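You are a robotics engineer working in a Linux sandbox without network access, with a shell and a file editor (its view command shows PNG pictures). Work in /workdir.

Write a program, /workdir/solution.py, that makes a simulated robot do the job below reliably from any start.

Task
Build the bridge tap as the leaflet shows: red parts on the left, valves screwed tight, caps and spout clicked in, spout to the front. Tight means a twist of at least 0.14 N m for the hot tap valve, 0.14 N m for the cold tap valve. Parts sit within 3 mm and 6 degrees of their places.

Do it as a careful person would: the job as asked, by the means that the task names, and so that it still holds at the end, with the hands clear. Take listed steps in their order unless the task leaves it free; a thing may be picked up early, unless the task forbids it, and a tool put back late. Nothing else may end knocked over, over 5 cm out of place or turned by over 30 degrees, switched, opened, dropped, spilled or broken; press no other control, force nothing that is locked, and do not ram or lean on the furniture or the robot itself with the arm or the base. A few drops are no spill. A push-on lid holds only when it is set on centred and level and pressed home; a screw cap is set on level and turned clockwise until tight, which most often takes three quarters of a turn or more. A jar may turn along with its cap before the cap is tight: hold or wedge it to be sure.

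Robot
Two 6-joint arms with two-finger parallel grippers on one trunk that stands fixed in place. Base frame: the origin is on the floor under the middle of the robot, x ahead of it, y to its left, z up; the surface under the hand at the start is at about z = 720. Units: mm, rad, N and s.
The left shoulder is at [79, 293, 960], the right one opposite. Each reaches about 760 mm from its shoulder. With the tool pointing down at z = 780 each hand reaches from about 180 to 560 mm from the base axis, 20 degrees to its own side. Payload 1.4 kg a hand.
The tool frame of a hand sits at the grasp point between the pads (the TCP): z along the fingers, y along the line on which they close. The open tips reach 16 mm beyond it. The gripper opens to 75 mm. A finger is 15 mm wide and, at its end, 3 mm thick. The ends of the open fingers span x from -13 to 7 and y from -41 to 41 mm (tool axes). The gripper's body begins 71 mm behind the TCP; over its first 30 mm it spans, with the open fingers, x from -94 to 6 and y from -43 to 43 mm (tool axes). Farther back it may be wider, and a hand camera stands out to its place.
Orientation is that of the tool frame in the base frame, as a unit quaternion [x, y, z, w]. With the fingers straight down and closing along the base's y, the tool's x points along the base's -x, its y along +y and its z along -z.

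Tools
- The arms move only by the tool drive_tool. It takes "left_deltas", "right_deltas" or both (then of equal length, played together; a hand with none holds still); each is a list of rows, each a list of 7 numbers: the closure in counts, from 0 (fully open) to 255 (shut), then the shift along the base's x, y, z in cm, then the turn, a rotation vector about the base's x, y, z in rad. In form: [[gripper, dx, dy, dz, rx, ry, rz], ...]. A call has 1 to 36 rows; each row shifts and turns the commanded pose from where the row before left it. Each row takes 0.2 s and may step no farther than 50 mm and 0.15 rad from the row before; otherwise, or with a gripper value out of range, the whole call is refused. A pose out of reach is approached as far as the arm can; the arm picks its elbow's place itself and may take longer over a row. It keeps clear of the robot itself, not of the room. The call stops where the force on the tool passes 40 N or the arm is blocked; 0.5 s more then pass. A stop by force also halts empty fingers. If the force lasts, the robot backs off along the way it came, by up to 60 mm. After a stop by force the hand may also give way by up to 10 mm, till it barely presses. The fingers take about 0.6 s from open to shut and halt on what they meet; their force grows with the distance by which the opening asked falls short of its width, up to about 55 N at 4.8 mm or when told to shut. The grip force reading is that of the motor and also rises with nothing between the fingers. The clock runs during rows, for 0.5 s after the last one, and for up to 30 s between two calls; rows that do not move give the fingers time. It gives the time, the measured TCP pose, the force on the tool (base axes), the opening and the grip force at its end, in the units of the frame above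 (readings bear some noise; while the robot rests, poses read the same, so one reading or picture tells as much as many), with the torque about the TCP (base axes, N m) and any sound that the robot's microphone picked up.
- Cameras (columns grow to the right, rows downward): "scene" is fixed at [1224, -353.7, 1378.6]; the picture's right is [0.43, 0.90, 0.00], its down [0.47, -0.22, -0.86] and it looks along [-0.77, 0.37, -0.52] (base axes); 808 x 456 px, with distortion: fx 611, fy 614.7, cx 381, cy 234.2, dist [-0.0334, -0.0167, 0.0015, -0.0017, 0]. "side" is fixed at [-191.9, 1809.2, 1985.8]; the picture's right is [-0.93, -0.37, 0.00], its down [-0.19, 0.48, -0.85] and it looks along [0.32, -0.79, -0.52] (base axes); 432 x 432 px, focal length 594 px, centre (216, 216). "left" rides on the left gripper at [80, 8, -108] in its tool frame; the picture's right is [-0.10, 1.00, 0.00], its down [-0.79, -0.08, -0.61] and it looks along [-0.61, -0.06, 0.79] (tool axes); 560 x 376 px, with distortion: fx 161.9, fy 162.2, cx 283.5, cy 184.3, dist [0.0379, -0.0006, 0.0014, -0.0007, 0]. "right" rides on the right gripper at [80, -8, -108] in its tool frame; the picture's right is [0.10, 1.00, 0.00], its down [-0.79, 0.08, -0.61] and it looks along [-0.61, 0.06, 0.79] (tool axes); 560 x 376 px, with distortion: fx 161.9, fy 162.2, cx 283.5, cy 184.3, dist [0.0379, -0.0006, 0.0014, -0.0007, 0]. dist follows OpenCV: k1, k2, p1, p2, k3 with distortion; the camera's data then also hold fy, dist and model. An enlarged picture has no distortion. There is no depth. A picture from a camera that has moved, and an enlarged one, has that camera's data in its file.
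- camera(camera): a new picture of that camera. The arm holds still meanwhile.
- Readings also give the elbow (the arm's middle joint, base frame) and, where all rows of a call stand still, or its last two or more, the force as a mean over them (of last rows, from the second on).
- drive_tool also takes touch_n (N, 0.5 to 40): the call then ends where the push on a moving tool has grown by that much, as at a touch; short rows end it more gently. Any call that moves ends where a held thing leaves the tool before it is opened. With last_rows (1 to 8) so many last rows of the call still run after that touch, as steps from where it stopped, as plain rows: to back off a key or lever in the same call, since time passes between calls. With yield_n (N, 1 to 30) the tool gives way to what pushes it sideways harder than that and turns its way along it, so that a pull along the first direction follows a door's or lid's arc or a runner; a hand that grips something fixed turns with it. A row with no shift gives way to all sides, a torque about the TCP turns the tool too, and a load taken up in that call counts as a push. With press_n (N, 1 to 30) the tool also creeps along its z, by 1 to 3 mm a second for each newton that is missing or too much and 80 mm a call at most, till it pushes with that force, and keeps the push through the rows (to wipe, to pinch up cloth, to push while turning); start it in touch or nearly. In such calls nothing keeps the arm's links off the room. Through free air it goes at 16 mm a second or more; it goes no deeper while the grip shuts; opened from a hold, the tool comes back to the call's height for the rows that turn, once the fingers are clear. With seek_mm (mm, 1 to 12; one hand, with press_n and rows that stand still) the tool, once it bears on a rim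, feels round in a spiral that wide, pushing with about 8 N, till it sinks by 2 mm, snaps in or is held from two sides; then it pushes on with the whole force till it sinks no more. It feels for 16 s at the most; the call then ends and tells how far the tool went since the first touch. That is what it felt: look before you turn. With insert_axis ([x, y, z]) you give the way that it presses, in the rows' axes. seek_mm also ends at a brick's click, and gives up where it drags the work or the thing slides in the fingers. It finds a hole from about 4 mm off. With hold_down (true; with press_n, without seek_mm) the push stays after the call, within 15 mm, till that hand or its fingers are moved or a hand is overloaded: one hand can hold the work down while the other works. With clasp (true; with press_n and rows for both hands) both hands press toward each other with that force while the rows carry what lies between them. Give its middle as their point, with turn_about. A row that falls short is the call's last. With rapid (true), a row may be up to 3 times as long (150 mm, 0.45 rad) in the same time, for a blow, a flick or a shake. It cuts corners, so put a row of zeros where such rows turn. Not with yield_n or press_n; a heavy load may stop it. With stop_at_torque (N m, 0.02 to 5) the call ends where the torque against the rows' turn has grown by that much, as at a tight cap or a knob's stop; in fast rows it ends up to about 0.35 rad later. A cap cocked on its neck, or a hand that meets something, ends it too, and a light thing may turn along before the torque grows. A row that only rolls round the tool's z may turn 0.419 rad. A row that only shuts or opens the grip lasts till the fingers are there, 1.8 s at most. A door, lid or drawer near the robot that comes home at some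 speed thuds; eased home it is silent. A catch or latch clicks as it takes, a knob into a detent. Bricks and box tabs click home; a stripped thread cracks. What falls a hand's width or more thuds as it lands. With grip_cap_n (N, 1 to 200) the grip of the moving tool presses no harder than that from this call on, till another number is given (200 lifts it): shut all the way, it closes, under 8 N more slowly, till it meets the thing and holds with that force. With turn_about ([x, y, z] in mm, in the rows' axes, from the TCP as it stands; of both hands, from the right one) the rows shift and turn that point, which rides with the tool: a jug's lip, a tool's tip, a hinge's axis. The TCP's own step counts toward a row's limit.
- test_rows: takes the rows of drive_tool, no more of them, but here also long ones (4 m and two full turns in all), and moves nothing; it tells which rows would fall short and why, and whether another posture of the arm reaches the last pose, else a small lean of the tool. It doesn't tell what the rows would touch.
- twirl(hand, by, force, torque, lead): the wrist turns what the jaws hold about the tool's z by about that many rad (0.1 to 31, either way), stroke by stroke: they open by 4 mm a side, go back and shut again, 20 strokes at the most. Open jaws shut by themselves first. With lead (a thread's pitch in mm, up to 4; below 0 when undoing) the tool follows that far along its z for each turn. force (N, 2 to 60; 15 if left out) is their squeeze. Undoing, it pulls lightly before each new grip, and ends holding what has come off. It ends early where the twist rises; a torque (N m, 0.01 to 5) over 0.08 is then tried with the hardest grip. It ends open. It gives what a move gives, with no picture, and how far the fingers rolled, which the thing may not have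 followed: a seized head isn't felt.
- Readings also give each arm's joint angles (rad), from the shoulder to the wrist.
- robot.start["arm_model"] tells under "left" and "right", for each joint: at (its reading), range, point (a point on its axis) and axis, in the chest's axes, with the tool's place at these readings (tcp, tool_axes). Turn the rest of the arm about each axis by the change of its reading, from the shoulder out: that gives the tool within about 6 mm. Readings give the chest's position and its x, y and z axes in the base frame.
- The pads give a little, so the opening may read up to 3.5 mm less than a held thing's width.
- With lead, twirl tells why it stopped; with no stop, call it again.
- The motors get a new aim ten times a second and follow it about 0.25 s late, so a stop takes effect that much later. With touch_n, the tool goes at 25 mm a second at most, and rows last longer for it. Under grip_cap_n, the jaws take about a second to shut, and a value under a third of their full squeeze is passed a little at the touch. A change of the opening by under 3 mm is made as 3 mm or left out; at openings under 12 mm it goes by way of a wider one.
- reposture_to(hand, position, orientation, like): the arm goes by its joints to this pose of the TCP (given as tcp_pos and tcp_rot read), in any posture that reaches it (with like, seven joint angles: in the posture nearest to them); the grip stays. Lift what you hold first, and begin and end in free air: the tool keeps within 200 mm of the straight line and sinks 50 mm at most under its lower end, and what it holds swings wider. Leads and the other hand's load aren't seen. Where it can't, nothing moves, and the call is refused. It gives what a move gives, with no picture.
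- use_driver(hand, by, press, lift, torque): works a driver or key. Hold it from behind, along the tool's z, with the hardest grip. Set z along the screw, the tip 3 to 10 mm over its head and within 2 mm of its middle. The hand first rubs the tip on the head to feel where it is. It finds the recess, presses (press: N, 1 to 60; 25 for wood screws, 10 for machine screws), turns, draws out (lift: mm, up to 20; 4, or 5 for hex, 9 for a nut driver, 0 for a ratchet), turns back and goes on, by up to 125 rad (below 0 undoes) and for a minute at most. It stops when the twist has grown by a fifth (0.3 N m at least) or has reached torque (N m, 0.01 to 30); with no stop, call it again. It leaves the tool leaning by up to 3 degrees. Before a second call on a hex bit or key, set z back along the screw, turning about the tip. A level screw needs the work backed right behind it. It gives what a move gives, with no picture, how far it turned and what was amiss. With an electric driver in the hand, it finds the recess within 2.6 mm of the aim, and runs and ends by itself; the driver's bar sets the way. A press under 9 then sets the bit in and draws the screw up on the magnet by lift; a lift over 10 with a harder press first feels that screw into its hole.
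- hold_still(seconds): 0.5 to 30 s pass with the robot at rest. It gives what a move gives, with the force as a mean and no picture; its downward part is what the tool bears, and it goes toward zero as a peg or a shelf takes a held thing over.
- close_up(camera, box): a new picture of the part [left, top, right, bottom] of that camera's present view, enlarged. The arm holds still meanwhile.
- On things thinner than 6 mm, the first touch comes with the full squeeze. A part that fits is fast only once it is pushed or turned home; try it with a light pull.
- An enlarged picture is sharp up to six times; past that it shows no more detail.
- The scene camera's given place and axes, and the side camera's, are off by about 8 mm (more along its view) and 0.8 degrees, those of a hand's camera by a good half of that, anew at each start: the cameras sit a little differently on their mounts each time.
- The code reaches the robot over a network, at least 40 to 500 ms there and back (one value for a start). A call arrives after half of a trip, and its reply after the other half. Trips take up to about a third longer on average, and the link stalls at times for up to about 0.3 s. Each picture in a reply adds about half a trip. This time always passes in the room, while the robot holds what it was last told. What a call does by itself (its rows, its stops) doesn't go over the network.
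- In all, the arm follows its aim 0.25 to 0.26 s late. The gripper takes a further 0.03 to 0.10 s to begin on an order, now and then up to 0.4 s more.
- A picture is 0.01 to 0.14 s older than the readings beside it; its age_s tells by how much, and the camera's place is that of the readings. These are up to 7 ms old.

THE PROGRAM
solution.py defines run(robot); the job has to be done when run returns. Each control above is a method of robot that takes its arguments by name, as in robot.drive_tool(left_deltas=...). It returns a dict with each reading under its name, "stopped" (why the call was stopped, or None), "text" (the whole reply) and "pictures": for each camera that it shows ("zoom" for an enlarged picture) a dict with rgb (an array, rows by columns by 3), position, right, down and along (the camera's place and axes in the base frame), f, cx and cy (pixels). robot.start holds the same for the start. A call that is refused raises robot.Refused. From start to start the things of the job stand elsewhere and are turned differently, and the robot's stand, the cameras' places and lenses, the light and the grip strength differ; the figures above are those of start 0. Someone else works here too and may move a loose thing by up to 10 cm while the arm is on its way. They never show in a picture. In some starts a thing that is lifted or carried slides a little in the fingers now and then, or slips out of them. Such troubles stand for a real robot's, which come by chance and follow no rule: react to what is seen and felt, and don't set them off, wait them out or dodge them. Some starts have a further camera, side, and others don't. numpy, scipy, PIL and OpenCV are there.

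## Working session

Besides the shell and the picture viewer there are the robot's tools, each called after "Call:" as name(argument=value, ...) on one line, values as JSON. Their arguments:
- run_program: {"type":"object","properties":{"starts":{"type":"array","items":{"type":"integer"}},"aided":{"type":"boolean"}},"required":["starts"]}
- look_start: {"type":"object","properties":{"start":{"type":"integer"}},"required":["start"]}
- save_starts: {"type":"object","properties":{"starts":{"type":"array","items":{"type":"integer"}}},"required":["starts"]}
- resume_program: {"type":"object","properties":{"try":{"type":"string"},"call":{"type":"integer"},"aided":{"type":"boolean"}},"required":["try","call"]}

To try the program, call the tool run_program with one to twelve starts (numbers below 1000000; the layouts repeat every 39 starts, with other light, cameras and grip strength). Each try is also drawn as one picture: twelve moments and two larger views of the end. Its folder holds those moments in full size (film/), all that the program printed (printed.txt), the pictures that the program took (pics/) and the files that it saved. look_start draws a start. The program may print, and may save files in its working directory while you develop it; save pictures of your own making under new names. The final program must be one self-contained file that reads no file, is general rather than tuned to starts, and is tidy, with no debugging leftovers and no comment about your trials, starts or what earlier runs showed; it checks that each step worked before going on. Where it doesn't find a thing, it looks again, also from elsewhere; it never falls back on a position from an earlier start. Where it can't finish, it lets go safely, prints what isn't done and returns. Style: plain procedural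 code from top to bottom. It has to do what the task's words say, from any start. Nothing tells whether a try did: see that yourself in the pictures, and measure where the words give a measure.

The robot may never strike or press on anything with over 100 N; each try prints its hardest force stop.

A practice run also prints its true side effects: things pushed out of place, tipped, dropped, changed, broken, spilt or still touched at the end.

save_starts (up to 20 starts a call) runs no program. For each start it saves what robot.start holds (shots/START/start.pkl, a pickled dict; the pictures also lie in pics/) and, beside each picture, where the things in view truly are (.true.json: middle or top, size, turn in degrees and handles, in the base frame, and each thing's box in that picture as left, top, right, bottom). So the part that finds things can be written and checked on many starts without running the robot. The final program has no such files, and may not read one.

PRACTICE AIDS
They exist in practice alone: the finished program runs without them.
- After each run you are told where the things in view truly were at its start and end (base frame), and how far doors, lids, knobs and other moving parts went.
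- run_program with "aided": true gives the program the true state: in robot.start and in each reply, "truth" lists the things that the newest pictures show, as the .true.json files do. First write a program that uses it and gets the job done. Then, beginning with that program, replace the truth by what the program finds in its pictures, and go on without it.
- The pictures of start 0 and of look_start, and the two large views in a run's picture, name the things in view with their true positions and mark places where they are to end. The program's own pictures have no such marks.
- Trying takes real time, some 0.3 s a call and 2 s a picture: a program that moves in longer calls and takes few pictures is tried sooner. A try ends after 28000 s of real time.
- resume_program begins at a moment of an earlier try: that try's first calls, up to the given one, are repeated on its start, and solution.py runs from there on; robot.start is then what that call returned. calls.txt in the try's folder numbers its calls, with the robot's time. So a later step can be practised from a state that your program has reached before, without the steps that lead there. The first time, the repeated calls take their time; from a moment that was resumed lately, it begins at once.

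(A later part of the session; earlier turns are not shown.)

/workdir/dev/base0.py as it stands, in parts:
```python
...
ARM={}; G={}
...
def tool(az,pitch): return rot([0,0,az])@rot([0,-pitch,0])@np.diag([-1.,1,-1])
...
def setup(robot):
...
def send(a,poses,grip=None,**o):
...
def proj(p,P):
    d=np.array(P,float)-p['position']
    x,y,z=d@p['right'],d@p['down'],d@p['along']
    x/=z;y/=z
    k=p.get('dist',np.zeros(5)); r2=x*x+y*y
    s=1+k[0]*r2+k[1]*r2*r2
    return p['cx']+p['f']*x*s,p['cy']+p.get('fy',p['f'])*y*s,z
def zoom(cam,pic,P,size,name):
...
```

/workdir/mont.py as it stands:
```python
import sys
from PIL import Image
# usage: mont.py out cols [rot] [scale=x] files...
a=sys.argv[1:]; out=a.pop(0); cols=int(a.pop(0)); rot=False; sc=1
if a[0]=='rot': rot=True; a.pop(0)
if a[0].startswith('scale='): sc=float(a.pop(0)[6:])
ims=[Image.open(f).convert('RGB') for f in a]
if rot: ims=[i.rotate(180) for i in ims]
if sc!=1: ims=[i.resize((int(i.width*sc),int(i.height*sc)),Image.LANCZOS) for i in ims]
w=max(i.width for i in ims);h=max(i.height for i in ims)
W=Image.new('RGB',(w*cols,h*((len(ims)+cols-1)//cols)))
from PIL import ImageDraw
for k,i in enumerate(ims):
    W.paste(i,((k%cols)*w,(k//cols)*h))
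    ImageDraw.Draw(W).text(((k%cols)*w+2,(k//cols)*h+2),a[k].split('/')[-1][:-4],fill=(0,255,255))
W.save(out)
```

```bash
cd /workdir; d=runs/008_start8; python3 mont.py pics/a.png 4 rot scale=0.85 $d/z_0[0-35-9]*.png $d/z_1[01]*.png | head; ls $d/*.png | wc -l; python3 mont.py pics/b.png 2 $d/z_hand*.png runs/008_start14/z_hand*.png
```

```text
31
```

View /workdir/pics/a.png

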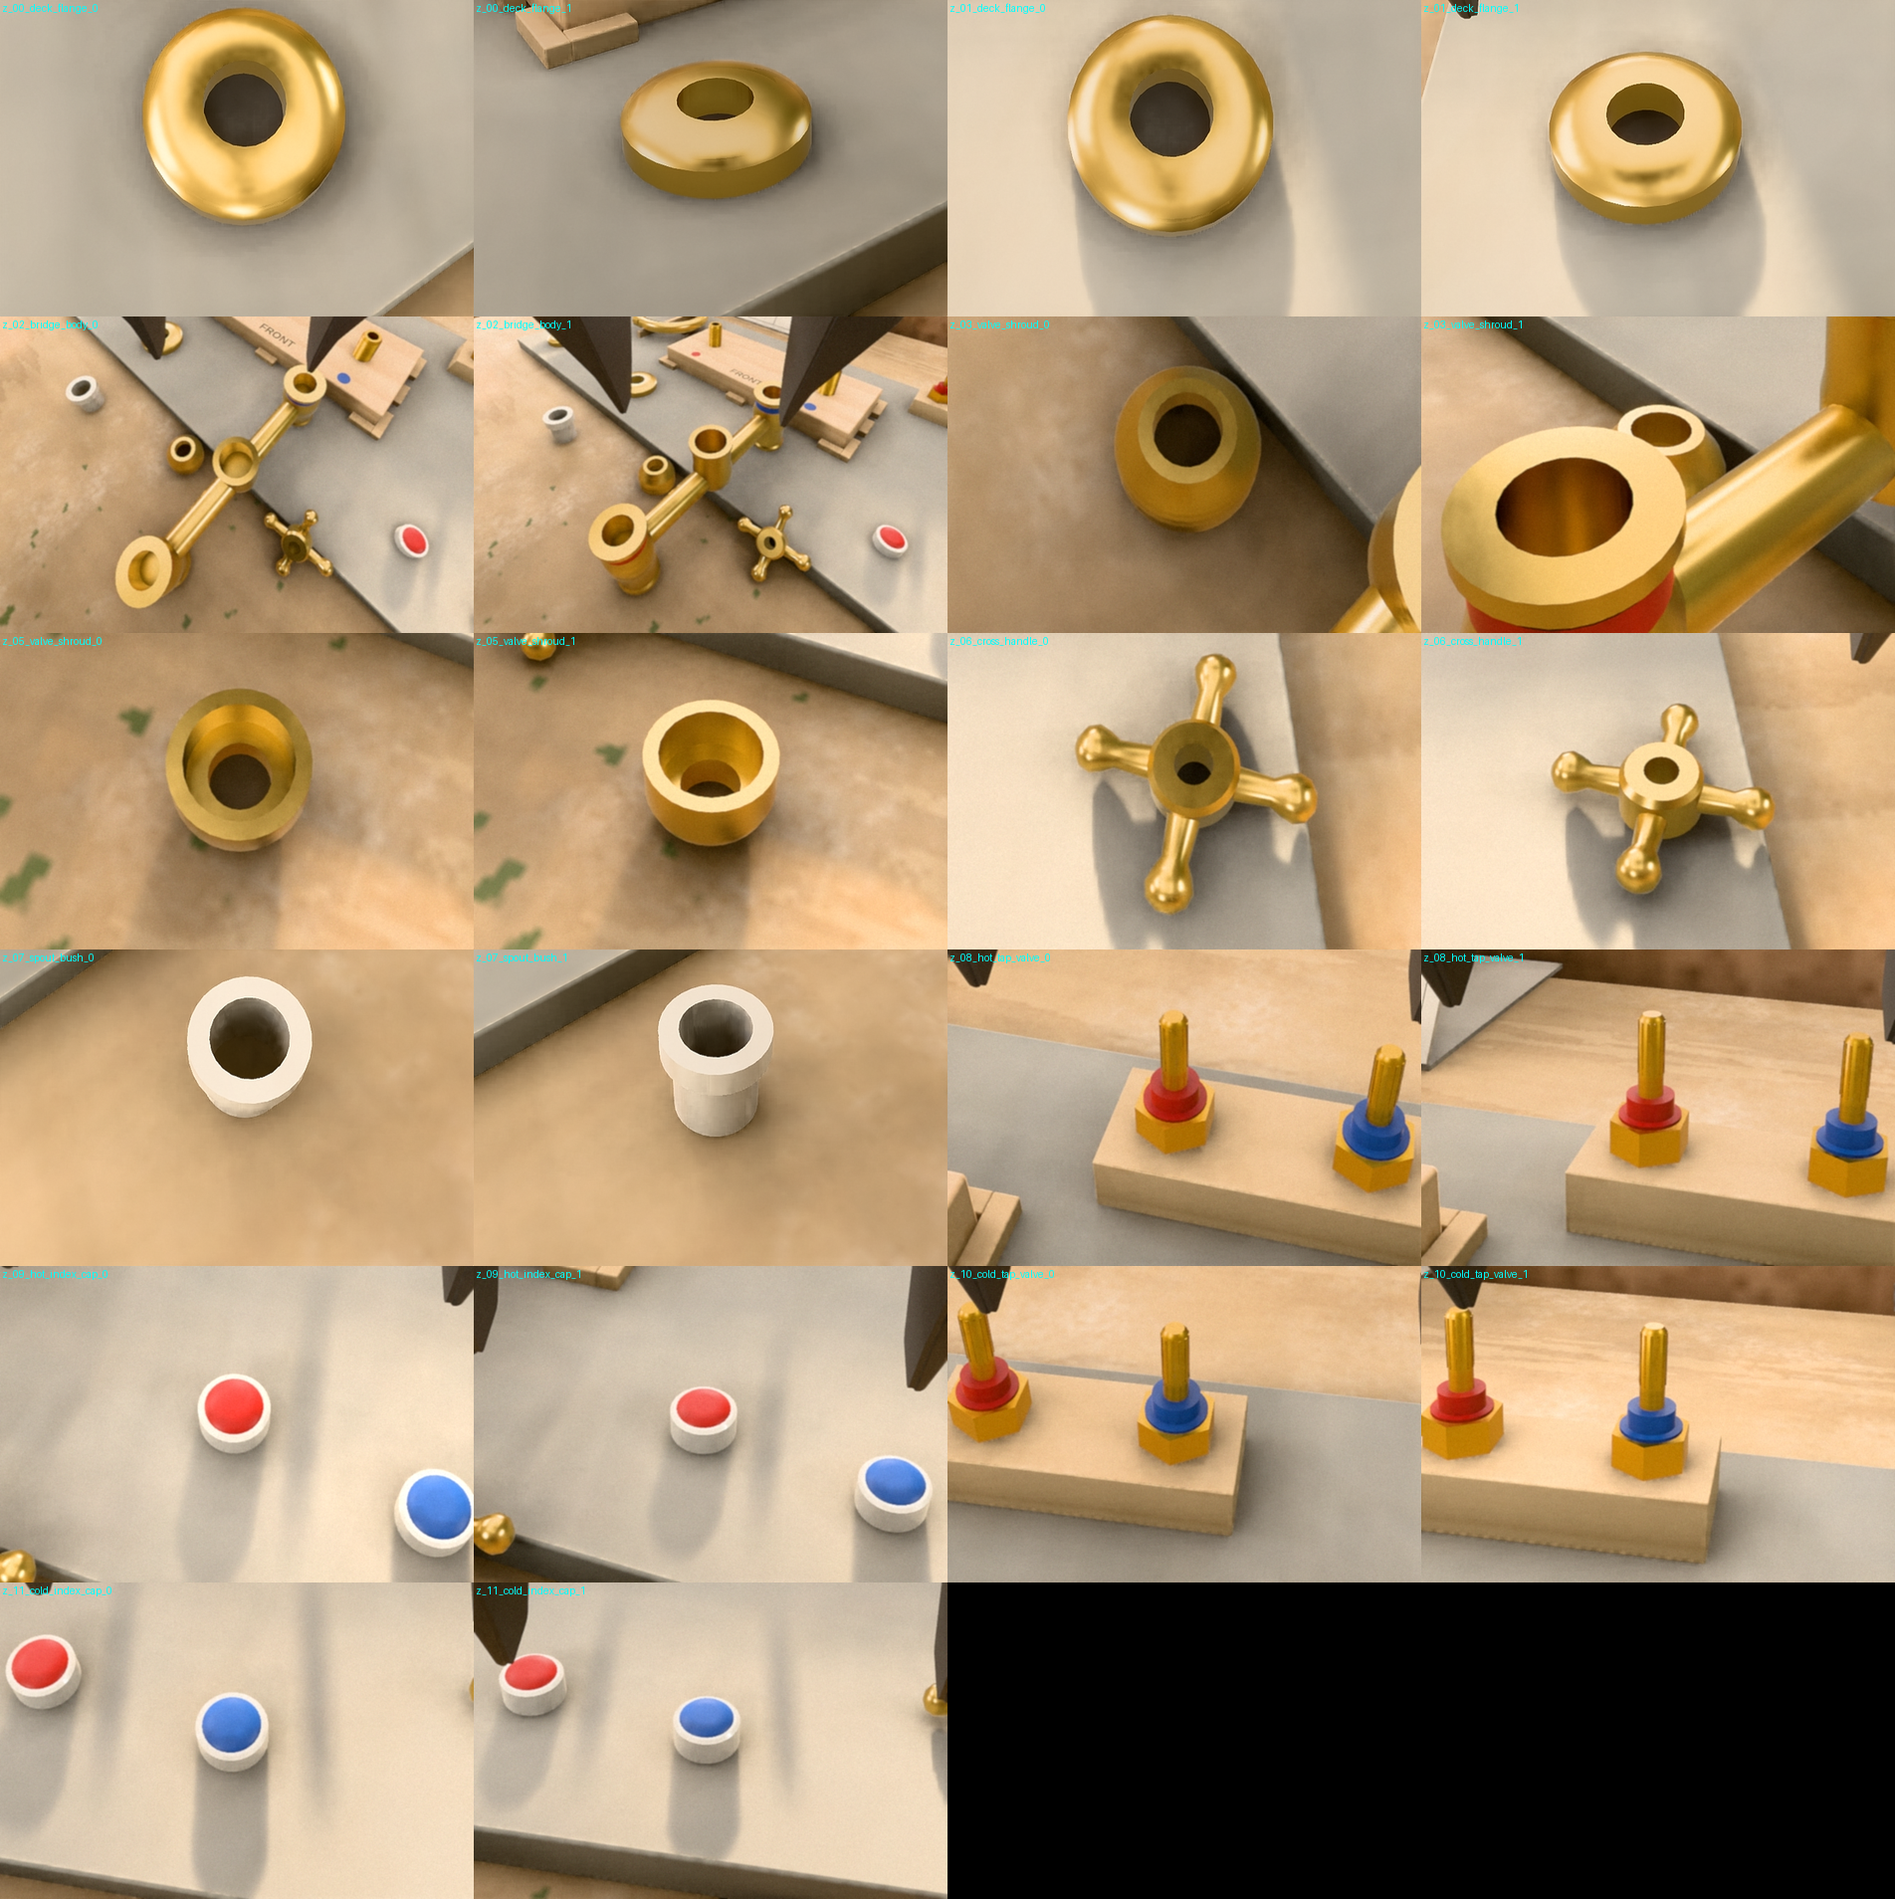

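View /workdir/pics/b.png

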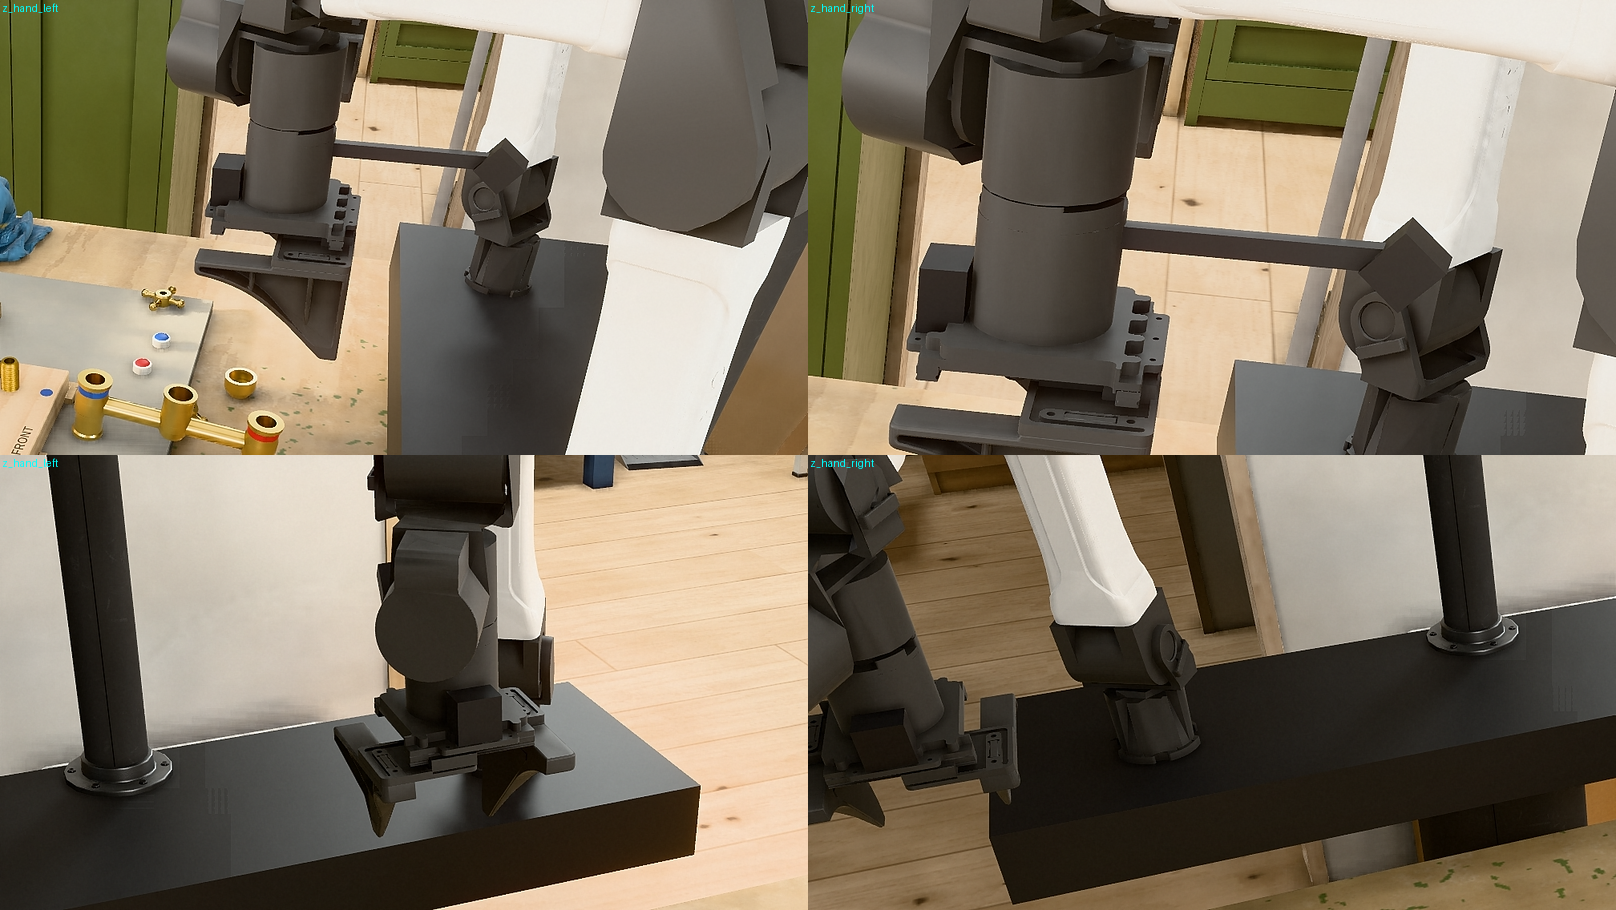

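```bash
cd /workdir; cat > dev/p_math.py <<'E'
import numpy as np
import cv2
from scipy.spatial.transform import Rotation

X, Y, Z = np.eye(3)


# ---------------------------------------------------------------- poses (4 x 4, mm)

def unit(v):
    return np.asarray(v, float) / (np.linalg.norm(v) + 1e-12)


def rot(vector):
    return cv2.Rodrigues(np.array(vector, float))[0]


def rotvec(R):
    return Rotation.from_matrix(R, assume_valid=True).as_rotvec() if False else cv2.Rodrigues(R)[0].ravel()


def pose(p=(0, 0, 0), R=None):
    T = np.eye(4)
    T[:3, 3] = p
    if R is not None:
        T[:3, :3] = R
    return T


def inv(T):
    return pose(-T[:3, :3].T @ T[:3, 3], T[:3, :3].T)


def apply(T, points):
    return np.asarray(points, float) @ T[:3, :3].T + T[:3, 3]


def shifted(T, by):
    return pose(by) @ T


def turned(T, vector, about):
    R = rot(vector)
    return pose(about - R @ about, R) @ T


def swing(a, b):
    """The smallest rotation vector that takes direction a to direction b."""
    a, b = unit(a), unit(b)
    c = np.cross(a, b)
    if np.linalg.norm(c) < 1e-9:
        return np.zeros(3) if a @ b > 0 else np.pi * unit(np.cross(a, Y if abs(a[0]) > .9 else X))
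    return unit(c) * np.arctan2(np.linalg.norm(c), a @ b)


def wrap(angle, period=2 * np.pi):
    return (angle + period / 2) % period - period / 2


def heading(v):
    return np.arctan2(v[1], v[0])


def lean(T):
    return np.arccos(np.clip(T[2, 2], -1, 1))
E
sed -i 's/    return Rotation.from_matrix(R, assume_valid=True).*/    return Rotation.from_matrix(R).as_rotvec()/' dev/p_math.py
cat > dev/p_solid.py <<'E'
from p_math import *

# ---------------------------------------------------------------- solids and their outlines

def lathe(profile, origin=(0, 0, 0), axis=Z, seen=True):
    """A turned solid. The profile runs anticlockwise through (radius, height, is the corner a visible line)."""
    a = np.array(profile, float)
    d = np.diff(a[:, :2], axis=0)
    length = np.linalg.norm(d, axis=1)
    along = d / length[:, None]
    normal = np.c_[along[:, 1], -along[:, 0]]
    T = pose(origin, rot(swing(Z, axis)))
    mid = (a[:, 1].max() + a[:, 1].min()) / 2
    return dict(T=T, rz=a[:, :2], line=a[:, 2] > 0, along=along, normal=normal, length=length, seen=seen,
                level=(normal * a[:-1, :2]).sum(1), middle=apply(T, [0, 0, mid]),
                reach=np.hypot(a[:, 0], a[:, 1] - mid).max())


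def prism(corners, low, high, T=None, seen=True):
    """A convex outline (anticlockwise) drawn out from one height to another."""
    c = np.array(corners, float)
    n = len(c)
    side = np.roll(c, -1, 0) - c
    normal = np.r_[np.c_[side[:, 1], -side[:, 0], np.zeros(n)] / np.linalg.norm(side, axis=1)[:, None], [-Z, Z]]
    level = np.r_[(normal[:n, :2] * c).sum(1), -low, high]
    bottom, top = np.c_[c, np.full(n, low)], np.c_[c, np.full(n, high)]
    k = np.arange(n)
    T = np.eye(4) if T is None else T
    middle = np.r_[c.mean(0), (low + high) / 2]
    return dict(T=T, normal=normal, level=level, seen=seen, start=np.r_[bottom, top, bottom],
                end=np.r_[np.roll(bottom, -1, 0), np.roll(top, -1, 0), top],
                faces=np.r_[np.c_[k, np.full(n, n)], np.c_[k, np.full(n, n + 1)], np.c_[k, (k - 1) % n]],
                middle=apply(T, middle), reach=np.linalg.norm(top - middle, axis=1).max())


def box(x0, x1, y0, y1, z0, z1, seen=True):
    return prism([(x0, y0), (x1, y0), (x1, y1), (x0, y1)], z0, z1, seen=seen)


def moved(solids, T, seen=True):
    return [dict(s, T=T @ s['T'], middle=apply(T, s['middle']), seen=seen and s['seen']) for s in solids]


def spread(lengths, step):
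    """For pieces of these lengths: the piece and the fraction along it of evenly spaced samples."""
    count = np.maximum(1, np.round(lengths / step)).astype(int)
    piece = np.repeat(np.arange(len(count)), count)
    return piece, (np.arange(len(piece)) - (np.cumsum(count) - count)[piece] + .5) / count[piece]


def solid_outline(s, eye, step):
    """Points, tangents and outward directions of the lines that one solid shows to an eye (its own frame)."""
    if 'rz' not in s:
        facing = s['normal'] @ eye > s['level']
        shown = facing[s['faces']].any(1)
        start, run = s['start'][shown], (s['end'] - s['start'])[shown]
        length = np.linalg.norm(run, axis=1)
        i, t = spread(length, step)
        return start[i] + t[:, None] * run[i], (run / length[:, None])[i], s['normal'][s['faces'][shown]].sum(1)[i]
    rz, normal = s['rz'], s['normal']
    away, bearing = np.hypot(eye[0], eye[1]), heading(eye)
    i, t = spread(2 * np.pi * rz[:, 0], step)
    angle = 2 * np.pi * t
    before, after = np.maximum(i - 1, 0), np.minimum(i, len(normal) - 1)
    if np.allclose(rz[0], rz[-1]):
        before = (i - 1) % len(normal)
    front = [normal[k, 0] * away * np.cos(angle) + normal[k, 1] * eye[2] > s['level'][k] for k in (before, after)]
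    keep = ((front[0] != front[1]) | (s['line'][i] & front[0])) & (rz[i, 0] > 1) & (i < len(rz) - 1)
    rings = np.c_[rz[i], angle, np.zeros((len(i), 2)), np.ones(len(i)), normal[before] + normal[after]][keep]
    with np.errstate(divide='ignore', invalid='ignore'):
        graze = (s['level'] - normal[:, 1] * eye[2]) / (normal[:, 0] * away)
    k = np.flatnonzero((np.abs(graze) < 1) & (normal[:, 0] > 0) & (s['length'] > .4 * step))
    i, t = spread(s['length'][k], step)
    k = k[i]
    flank = np.c_[rz[k] + s['along'][k] * (t * s['length'][k])[:, None], np.arccos(graze[k]), s['along'][k],
                  np.zeros(len(k)), normal[k]]
    r, z, angle, dr, dz, around, nr, nz = np.r_[rings, flank, flank * [1, 1, -1, 1, 1, 1, 1, 1]].T
    c, n = np.cos(angle + bearing), np.sin(angle + bearing)
    return np.c_[r * c, r * n, z], np.c_[dr * c - around * n, dr * n + around * c, dz], np.c_[nr * c, nr * n, nz]


def hidden(solids, points, eye):
    """Which points have one of the solids between them and the eye."""
    out = np.zeros(len(points), bool)
    rays = eye - points
    span = np.linalg.norm(rays, axis=1)
    rays = rays / span[:, None]
    for s in solids:
        to = s['middle'] - points
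        ahead = np.clip((to * rays).sum(1), 0, span)
        k = np.flatnonzero(~out & (((to - ahead[:, None] * rays) ** 2).sum(1) < s['reach'] ** 2))
        if not len(k):
            continue
        p, d = apply(inv(s['T']), points[k]), rays[k] @ s['T'][:3, :3]
        with np.errstate(divide='ignore', invalid='ignore'):
            if 'rz' in s:
                nr, nz = s['normal'].T
                g, h = s['level'] - nz * p[:, 2:], -nz * d[:, 2:]
                a = nr ** 2 * (d[:, :2] ** 2).sum(1)[:, None] - h * h
                b = nr ** 2 * (p[:, :2] * d[:, :2]).sum(1)[:, None] - g * h
                c = nr ** 2 * (p[:, :2] ** 2).sum(1)[:, None] - g * g
                root = np.sqrt(b * b - a * c + 1e-9)
                for t in ((-b - root) / a, (-b + root) / a):
                    r = np.hypot(p[:, :1] + t * d[:, :1], p[:, 1:2] + t * d[:, 1:2]) - s['rz'][:-1, 0]
                    z = p[:, 2:] + t * d[:, 2:] - s['rz'][:-1, 1]
                    on = r * s['along'][:, 0] + z * s['along'][:, 1]
                    hit = (t > 0) & (t < span[k, None]) & (on >= 0) & (on <= s['length']) & (abs(r * nr + z * nz) < .05)
                    out[k] |= hit.any(1)
            else:
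                rate = d @ s['normal'].T
                t = (s['level'] - p @ s['normal'].T) / (rate + 1e-12)
                enter, leave = np.where(rate < 0, t, 0).max(1), np.where(rate >= 0, t, 1e9).min(1)
                out[k] |= (enter < leave) & (enter < span[k])
    return out


def outline(solids, T, view, screens=(), gap=6):
    """The visible lines of a thing at pose T, about gap pixels apart: points and tangents in the thing's frame."""
    eye = apply(inv(T), view['T'][:3, 3])
    found = []
    for s in solids:
        if s['seen']:
            step = gap * max(np.linalg.norm(s['middle'] - eye), 90) / view['f']
            p, t, n = solid_outline(s, apply(inv(s['T']), eye), step)
            found.append(np.c_[apply(s['T'], p), t @ s['T'][:3, :3].T, n @ s['T'][:3, :3].T])
    found = np.concatenate(found)
    found = found[in_view(view, apply(T, found[:, :3]), 3)]
    lifted = found[:, :3] + .25 * found[:, 6:]
    found = found[~hidden(list(solids) + moved(screens, inv(T)), lifted, eye)]
    return found[:, :3], found[:, 3:6]


def project(view, points):
    c = apply(inv(view['T']), points)
    return c[..., :2] / np.maximum(c[..., 2:], 1) * view['f'] + view['c'], c[..., 2]


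def in_view(view, points, margin=0):
    uv, depth = project(view, points)
    return (depth > 20) & (uv >= margin).all(-1) & (uv <= np.array(view['rgb'].shape[1::-1]) - 1 - margin).all(-1)
E
cat > dev/p_fit.py <<'E'
from p_solid import *

# ---------------------------------------------------------------- fitting outlines to pictures

def make_view(picture):
    """A picture without distortion, with its camera pose and its maps of colour edges."""
    axes = np.array([picture['right'], picture['down'], picture['along']], float).T
    u, _, v = np.linalg.svd(axes)
    rgb = np.asarray(picture['rgb'], np.float32)
    tone = np.sqrt(cv2.GaussianBlur(rgb, (0, 0), .9) + 8) * 16
    r, g, b = cv2.split(tone)
    layers = cv2.merge([(r + g + b) * .25, (r + g) * .6 - b * 1.2, (r - g) * 1.1])
    dx, dy = cv2.Sobel(layers, -1, 1, 0, scale=.125), cv2.Sobel(layers, -1, 0, 1, scale=.125)
    xx, yy, xy = (dx * dx).sum(2), (dy * dy).sum(2), (dx * dy).sum(2)
    faint = max(1.0, 5 * float(np.percentile(xx + yy, 30)))
    return dict(T=pose(picture['position'], u @ v), f=float(picture['f']), rgb=rgb,
                c=np.array([picture['cx'], picture['cy']], float) - .5,
                edges=cv2.merge([xx - yy, 2 * xy, xx + yy]) / faint)


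def sample(image, uv):
    flat = np.ascontiguousarray(uv.reshape(len(uv), -1, 2), np.float32)
    return cv2.remap(image, flat, None, cv2.INTER_LINEAR).reshape(uv.shape[:-1] + image.shape[2:])


def across(view, T, points, tangents):
    """Pixels of outline points, and the picture's directions across the outline there."""
    uv = project(view, apply(T, points))[0]
    d = project(view, apply(T, points + .1 * tangents))[0] - uv
    d /= np.linalg.norm(d, axis=1)[:, None] + 1e-9
    return uv, np.c_[-d[:, 1], d[:, 0]]


def edges_near(view, uv, normal, reach):
    """Offsets and weights of the like-directed edges on a short line across each outline point."""
    steps = np.arange(-reach - 1, reach + 2)
    e = sample(view['edges'], uv[:, None] + normal[:, None] * steps[:, None])
    aligned = e[..., 0] * (normal[:, :1] ** 2 - normal[:, 1:] ** 2) + e[..., 1] * 2 * normal[:, :1] * normal[:, 1:]
    size = np.sqrt(np.maximum(aligned + e[..., 2], 0) / 2)
    a, b, c = size[:, :-2], size[:, 1:-1], size[:, 2:]
    peak = (b >= a) & (b > c)
    weight = np.clip(aligned / (e[..., 2] + 2), 0, 1)[:, 1:-1] ** 3 * peak
    return steps[1:-1] + .5 * (a - c) / np.where(peak, a - 2 * b + c, -1) * peak, weight


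def pixel_rates(view, T, points, normal, pivot):
    """How fast outline points cross the picture as the thing shifts, and turns about the pivot."""
    world = apply(T, points)
    c = apply(inv(view['T']), world)
    g = np.c_[normal, -(normal * c[:, :2]).sum(1) / c[:, 2]] * (view['f'] / c[:, 2:]) @ view['T'][:3, :3].T
    return np.c_[g, np.cross(world - pivot, g)]


def fit(solids, T, views, doubt, pivot=None, screens=(), reach=8, prior=None):
    """Moves a thing from pose T till its outline lies on the edges of the views. doubt is the spread of the prior
    pose (three shifts, three turns about the pivot). Gives the pose, the share of outline found and the spread left."""
    prior = T if prior is None else prior
    local = np.zeros(3) if pivot is None else pivot
    stiffness = np.diag(1 / np.square(doubt))
    share, info = 0.0, stiffness
    for width in [w for w in (reach, reach / 2) if w > 3] + [3, 2]:
        pivot, rates, offsets, weights = apply(T, local), [], [], []
        for view in views:
            points, tangents = outline(solids, T, view, screens)
            if len(points) > 8:
                uv, normal = across(view, T, points, tangents)
                offset, weight = edges_near(view, uv, normal, int(1.5 * width) + 1)
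                rates.append(pixel_rates(view, T, points, normal, pivot))
                offsets.append(offset)
                weights.append(weight)
        if not rates:
            return T, 0.0, np.array(doubt, float)
        rates, offsets, weights = map(np.concatenate, (rates, offsets, weights))
        off = np.r_[pivot - apply(prior, local), rotvec(T[:3, :3] @ prior[:3, :3].T)]
        step = np.zeros(6)
        for sigma in width * np.array([.6, .5, .42, .36, .3, .3]):
            miss = offsets - (rates @ step)[:, None]
            belief = weights * np.exp(-.5 * (miss / sigma) ** 2)
            total = belief.sum(1)
            trust = total / (total + .15) / (3 * sigma ** 2)
            info = rates.T @ (rates * trust[:, None]) + stiffness
            pull = rates.T @ (trust * (belief * miss).sum(1) / (total + 1e-9)) - stiffness @ (off + step)
            step += np.linalg.solve(info, pull)
        share = float((weights * np.exp(-.5 * (offsets - (rates @ step)[:, None]) ** 2)).max(1).mean())
        T = shifted(turned(T, step[3:], pivot), step[:3])
    return T, share, np.sqrt(np.diag(np.linalg.inv(info)))


def coarse_map(view, blur):
    if ('coarse', blur) not in view:
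        e = view['edges']
        soft = e[..., :2] / (e[..., 2:] + 6 + cv2.GaussianBlur(e[..., 2], (0, 0), 2.5)[..., None])
        view['coarse', blur] = cv2.GaussianBlur(soft, (0, 0), blur * .7)
    return view['coarse', blur]


def slide(solids, T, view, radius, pivot, screens=(), blur=2, keep=1):
    """The best places for a thing when it is slid across the view by up to radius (mm): (score, pose) each."""
    points, tangents = outline(solids, T, view, screens)
    if len(points) < 12:
        return []
    some = np.linspace(0, len(points) - 1, min(len(points), 220)).astype(int)
    uv, n = across(view, T, points[some], tangents[some])
    scale = view['f'] / project(view, apply(T, pivot))[1]
    half = int(radius * scale / blur) + 1
    edge = half * blur
    field = coarse_map(view, blur)
    padded = cv2.copyMakeBorder(field, edge, edge + 1, edge, edge + 1, cv2.BORDER_CONSTANT)
    score = np.zeros((2 * half + 1, 2 * half + 1, 2), np.float32)
    wanted = np.c_[n[:, 0] ** 2 - n[:, 1] ** 2, 2 * n[:, 0] * n[:, 1]].astype(np.float32)
    for (u, v), w in zip(np.round(uv).astype(int), wanted):
        score += padded[v:v + 2 * edge + 1:blur, u:u + 2 * edge + 1:blur] * w
    score = score.sum(2) / len(uv)
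    v, u = np.nonzero(score >= cv2.dilate(score, np.ones((5, 5), np.uint8)))
    best = np.argsort(-score[v, u])[:keep]
    return [(float(score[v[k], u[k]]), shifted(T, view['T'][:3, :2] @ [u[k] - half, v[k] - half] * blur / scale))
            for k in best]
E
cat > dev/dbg.py <<'E'
from p_fit import *
import pickle,glob
def draw(view,items,screens=(),scale=1,gap=3):
    im=cv2.resize(view['rgb'].astype(np.uint8),None,fx=scale,fy=scale,interpolation=cv2.INTER_CUBIC)
    for k,(sol,T) in enumerate(items):
        p,t=outline(sol,T,view,screens,gap=gap)
        for u,v in (project(view,apply(T,p))[0]+.5)*scale-.5:
            cv2.circle(im,(int(u*16),int(v*16)),10,[(0,255,255),(255,0,255),(0,255,0),(0,0,255)][k%4],-1,cv2.LINE_AA,4)
    return im
def sheet(ims,cols,out,rot=True,labels=None):
    h=max(i.shape[0] for i in ims);w=max(i.shape[1] for i in ims)
    W=np.zeros((h*((len(ims)+cols-1)//cols),w*cols,3),np.uint8)
    for k,i in enumerate(ims):
        i=np.ascontiguousarray(i[::-1,::-1] if rot else i)
        if labels: cv2.putText(i,labels[k],(3,14),0,.45,(0,0,0),3);cv2.putText(i,labels[k],(3,14),0,.45,(255,255,255),1)
        W[(k//cols)*h:(k//cols)*h+i.shape[0],(k%cols)*w:(k%cols)*w+i.shape[1]]=i
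    cv2.imwrite(out,W[:,:,::-1])
def crop(im,uv,size):
    x,y=int(uv[0]-size/2),int(uv[1]-size/2)
    return cv2.warpAffine(im,np.float32([[1,0,-x],[0,1,-y]]),(size,size))
E
d=runs/008_start26; python3 mont.py pics/a.png 3 rot $d/z_02*.png runs/008_start14/z_02*_1.png runs/008_start14/z_07*1.png $d/z_12*.png $d/z_14*1.png $d/z_13*1.png  runs/008_start8/z_13*1.png 2>&1 | tail -1; ls $d/*_1.png runs/008_start14/*_1.png | xargs -n1 basename | tr '\n' ' '
```

```text
FileNotFoundError: [Errno 2] No such file or directory: 'runs/008_start26/z_14*1.png'
z_00_deck_flange_1.png z_01_deck_flange_1.png z_02_bridge_body_1.png z_03_valve_shroud_1.png z_04_cross_handle_1.png z_05_valve_shroud_1.png z_06_cross_handle_1.png z_07_spout_bush_1.png z_08_hot_tap_valve_1.png z_09_hot_index_cap_1.png z_10_cold_tap_valve_1.png z_11_cold_index_cap_1.png z_12_swan_neck_spout_1.png z_13_oak_tap_deck_1.png z_00_deck_flange_1.png z_01_deck_flange_1.png z_02_bridge_body_1.png z_03_valve_shroud_1.png z_04_cross_handle_1.png z_05_valve_shroud_1.png z_06_cross_handle_1.png z_07_spout_bush_1.png z_08_hot_tap_valve_1.png z_09_hot_index_cap_1.png z_10_cold_tap_valve_1.png z_11_cold_index_cap_1.png z_12_swan_neck_spout_1.png z_13_oak_tap_deck_1.png 
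```

```bash
cd /workdir; d=runs/008_start26; python3 mont.py pics/a.png 3 rot $d/z_02*.png runs/008_start14/z_02*_1.png runs/008_start14/z_07*1.png $d/z_12*.png  $d/z_13*1.png  runs/008_start8/z_13*1.png runs/008_start8/z_12*1.png 2>&1 | tail -1
```

```text
(no output)
```

View /workdir/pics/a.png

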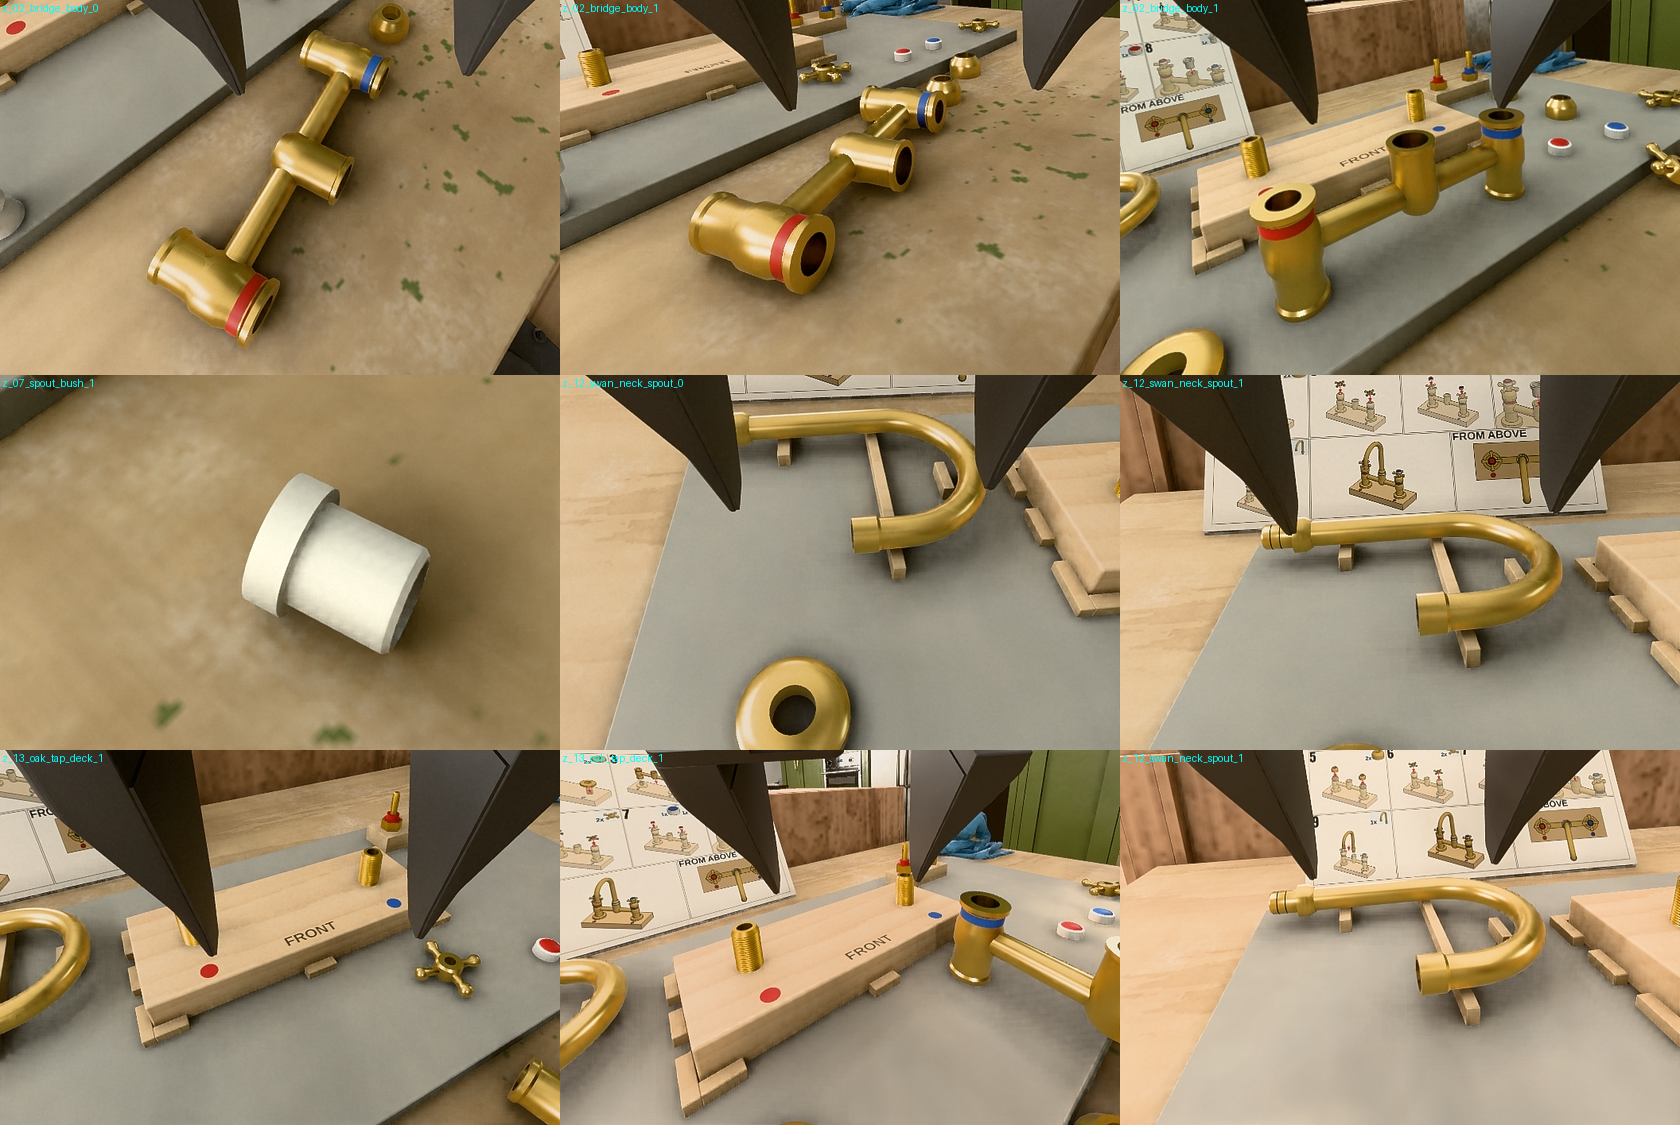

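```bash
cd /workdir; cat > solution.py <<'E'
import sys; sys.path.insert(0,'/workdir/dev')
from base0 import *
def run(robot):
    setup(robot)
    T={(t['name'],tuple(t['centre'])):t for t in robot.start['truth']}
    for a in ARM.values():
        send(a,[(np.array([200,450 if a['name']=='left' else -450,1000.]),tool(0,0))])
    pic=robot.start['pictures']['scene']
    n=0
    for (name,c),t in T.items():
        if not any(k in name for k in('flange','body','valve','handle','bush','cap','spout','oak')): continue
        c=np.array(c);big=max(t['size'])
        pts=[c]
        d=np.array([np.cos(np.radians(t['yaw'])),np.sin(np.radians(t['yaw'])),0])
        if 'body' in name or 'oak' in name: pts=[c+d*90,c,c-d*90]
        if 'swan' in name: pts=[c+[40,70,0],c+[-40,-20,0],c+[30,-50,0]]
        for k,p in enumerate(pts):
            zoom('scene',pic,p,60,'z_%02d_%s_%d'%(n,name.replace(' ','_'),k))
        if big>100: zoom('scene',pic,c,big*1.05,'z_%02d_%s_9'%(n,name.replace(' ','_')))
        n+=1
E
```

```text
(no output)
```

Call:
run_program(starts=[3,5,31], aided=true)

```text
start 3: the program ran to its end; ended at 10 s after 25 calls; force stops 0; side effects: none; picture: runs/009_start3/film.png
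truly, at the start (base frame, mm): deck flange middle [341.0, 222.0, 726.0], turned -173.0 degrees; deck flange middle [437.0, 407.0, 744.0], turned -14.0 degrees; bridge body middle [452.0, -29.0, 777.0], turned -88.0 degrees; valve shroud middle [342.0, -139.0, 732.0], turned 80.0 degrees; cross handle middle [329.0, 51.0, 728.0], turned 11.0 degrees; valve shroud middle [574.0, -197.0, 750.0], turned 28.0 degrees; cross handle middle [395.0, -310.0, 746.0], turned 99.0 degrees; spout bush middle [322.0, 131.0, 737.0], turned 31.0 degrees; hot tap valve middle [655.0, -185.0, 774.0], turned -90.0 degrees; hot index cap middle [420.0, -185.0, 744.0], turned -90.0 degrees; cold tap valve middle [655.0, -250.0, 774.0], turned -90.0 degrees; cold index cap middle [431.0, -229.0, 744.0], turned -73.0 degrees; swan neck spout middle [611.0, 287.0, 760.0], turned 110.0 degrees; oak tap deck middle [560.0, 10.0, 770.0], turned -90.0 degrees; tap kit board middle [540.0, 10.0, 740.0], turned -90.0 degrees
truly, at the end (base frame, mm): deck flange middle [341.0, 222.0, 726.0], turned -173.0 degrees; deck flange middle [437.0, 407.0, 744.0], turned -14.0 degrees; bridge body middle [452.0, -29.0, 777.0], turned -88.0 degrees; valve shroud middle [342.0, -139.0, 732.0], turned 80.0 degrees; cross handle middle [329.0, 51.0, 728.0], turned 11.0 degrees; valve shroud middle [574.0, -197.0, 750.0], turned 28.0 degrees; cross handle middle [395.0, -310.0, 746.0], turned 99.0 degrees; spout bush middle [322.0, 131.0, 737.0], turned 31.0 degrees; hot tap valve middle [655.0, -185.0, 774.0], turned -90.0 degrees; hot index cap middle [420.0, -185.0, 744.0], turned -90.0 degrees; cold tap valve middle [655.0, -250.0, 774.0], turned -90.0 degrees; cold index cap middle [431.0, -229.0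, 744.0], turned -73.0 degrees; swan neck spout middle [611.0, 287.0, 760.0], turned 110.0 degrees

start 5: the program ran to its end; ended at 10 s after 25 calls; force stops 0; side effects: none; picture: runs/009_start5/film.png
truly, at the start (base frame, mm): deck flange middle [320.0, 236.0, 726.0], turned 68.0 degrees; deck flange middle [457.0, 482.0, 744.0], turned 28.0 degrees; bridge body middle [327.0, 55.0, 769.0], turned -6.0 degrees; valve shroud middle [473.0, -116.0, 750.0], turned 132.0 degrees; cross handle middle [333.0, -54.0, 728.0], turned 33.0 degrees; valve shroud middle [465.0, -55.0, 750.0], turned -168.0 degrees; cross handle middle [484.0, -272.0, 746.0], turned -109.0 degrees; spout bush middle [325.0, 324.0, 737.0], turned 70.0 degrees; hot tap valve middle [655.0, -85.0, 774.0], turned -90.0 degrees; hot index cap middle [420.0, -85.0, 744.0], turned -90.0 degrees; cold tap valve middle [655.0, -150.0, 774.0], turned -90.0 degrees; cold index cap middle [420.0, -145.0, 744.0], turned -90.0 degrees; swan neck spout middle [611.0, 387.0, 760.0], turned 111.0 degrees; oak tap deck middle [560.0, 110.0, 770.0], turned -90.0 degrees; tap kit board middle [540.0, 110.0, 740.0], turned -90.0 degrees
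truly, at the end (base frame, mm): deck flange middle [320.0, 236.0, 726.0], turned 68.0 degrees; deck flange middle [457.0, 482.0, 744.0], turned 28.0 degrees; bridge body middle [327.0, 55.0, 769.0], turned -6.0 degrees; valve shroud middle [473.0, -116.0, 750.0], turned 132.0 degrees; cross handle middle [333.0, -54.0, 728.0], turned 33.0 degrees; valve shroud middle [465.0, -55.0, 750.0], turned -168.0 degrees; cross handle middle [484.0, -272.0, 746.0], turned -109.0 degrees; spout bush middle [325.0, 324.0, 737.0], turned 70.0 degrees; hot tap valve middle [655.0, -85.0, 774.0], turned -90.0 degrees; hot index cap middle [420.0, -85.0, 744.0], turned -90.0 degrees; cold tap valve middle [655.0, -150.0, 774.0], turned -90.0 degrees; cold index cap middle [420.0, -145.0, 744.0], turned -90.0 degrees; swan neck spout middle [611.0, 387.0, 760.0], turned 111.0 degrees

start 31: the program ran to its end; ended at 14 s after 25 calls; force stops 0; side effects: none; picture: runs/009_start31/film.png
truly, at the start (base frame, mm): deck flange middle [335.0, 187.0, 726.0], turned -127.0 degrees; deck flange middle [354.0, 296.0, 736.0], turned -164.0 degrees; bridge body middle [293.0, 46.0, 738.0], turned -116.0 degrees; valve shroud middle [492.0, -221.0, 750.0], turned 31.0 degrees; cross handle middle [341.0, -189.0, 728.0], turned -119.0 degrees; valve shroud middle [540.0, -306.0, 750.0], turned 149.0 degrees; cross handle middle [483.0, -393.0, 746.0], turned 159.0 degrees; spout bush middle [461.0, 58.0, 755.0], turned -87.0 degrees; hot tap valve middle [655.0, -235.0, 774.0], turned -90.0 degrees; hot index cap middle [437.0, -232.0, 744.0], turned 95.0 degrees; cold tap valve middle [655.0, -300.0, 774.0], turned -90.0 degrees; cold index cap middle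 [446.0, -305.0, 744.0], turned -2.0 degrees; swan neck spout middle [611.0, 237.0, 760.0], turned 111.0 degrees; oak tap deck middle [560.0, -40.0, 770.0], turned -90.0 degrees; tap kit board middle [540.0, -40.0, 740.0], turned -90.0 degrees
truly, at the end (base frame, mm): deck flange middle [335.0, 187.0, 726.0], turned -127.0 degrees; deck flange middle [354.0, 296.0, 736.0], turned -164.0 degrees; bridge body middle [293.0, 46.0, 738.0], turned -116.0 degrees; valve shroud middle [492.0, -221.0, 750.0], turned 31.0 degrees; cross handle middle [341.0, -189.0, 728.0], turned -119.0 degrees; valve shroud middle [540.0, -306.0, 750.0], turned 149.0 degrees; cross handle middle [483.0, -393.0, 746.0], turned 159.0 degrees; spout bush middle [461.0, 58.0, 755.0], turned -87.0 degrees; hot tap valve middle [655.0, -235.0, 774.0], turned -90.0 degrees; hot index cap middle [437.0, -232.0, 744.0], turned 95.0 degrees; cold tap valve middle [655.0, -300.0, 774.0], turned -90.0 degrees; cold index cap middle [446.0, -305.0, 744.0], turned -2.0 degrees; swan neck spout middle [611.0, 237.0, 760.0], turned 111.0 degrees
```

```bash
cd /workdir; python3 mont.py pics/a.png 2 runs/009_start31/z*body_[01].png runs/009_start5/z*swan*_[019].png runs/009_start3/z*oak*_0.png
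```

```text
(no output)
```

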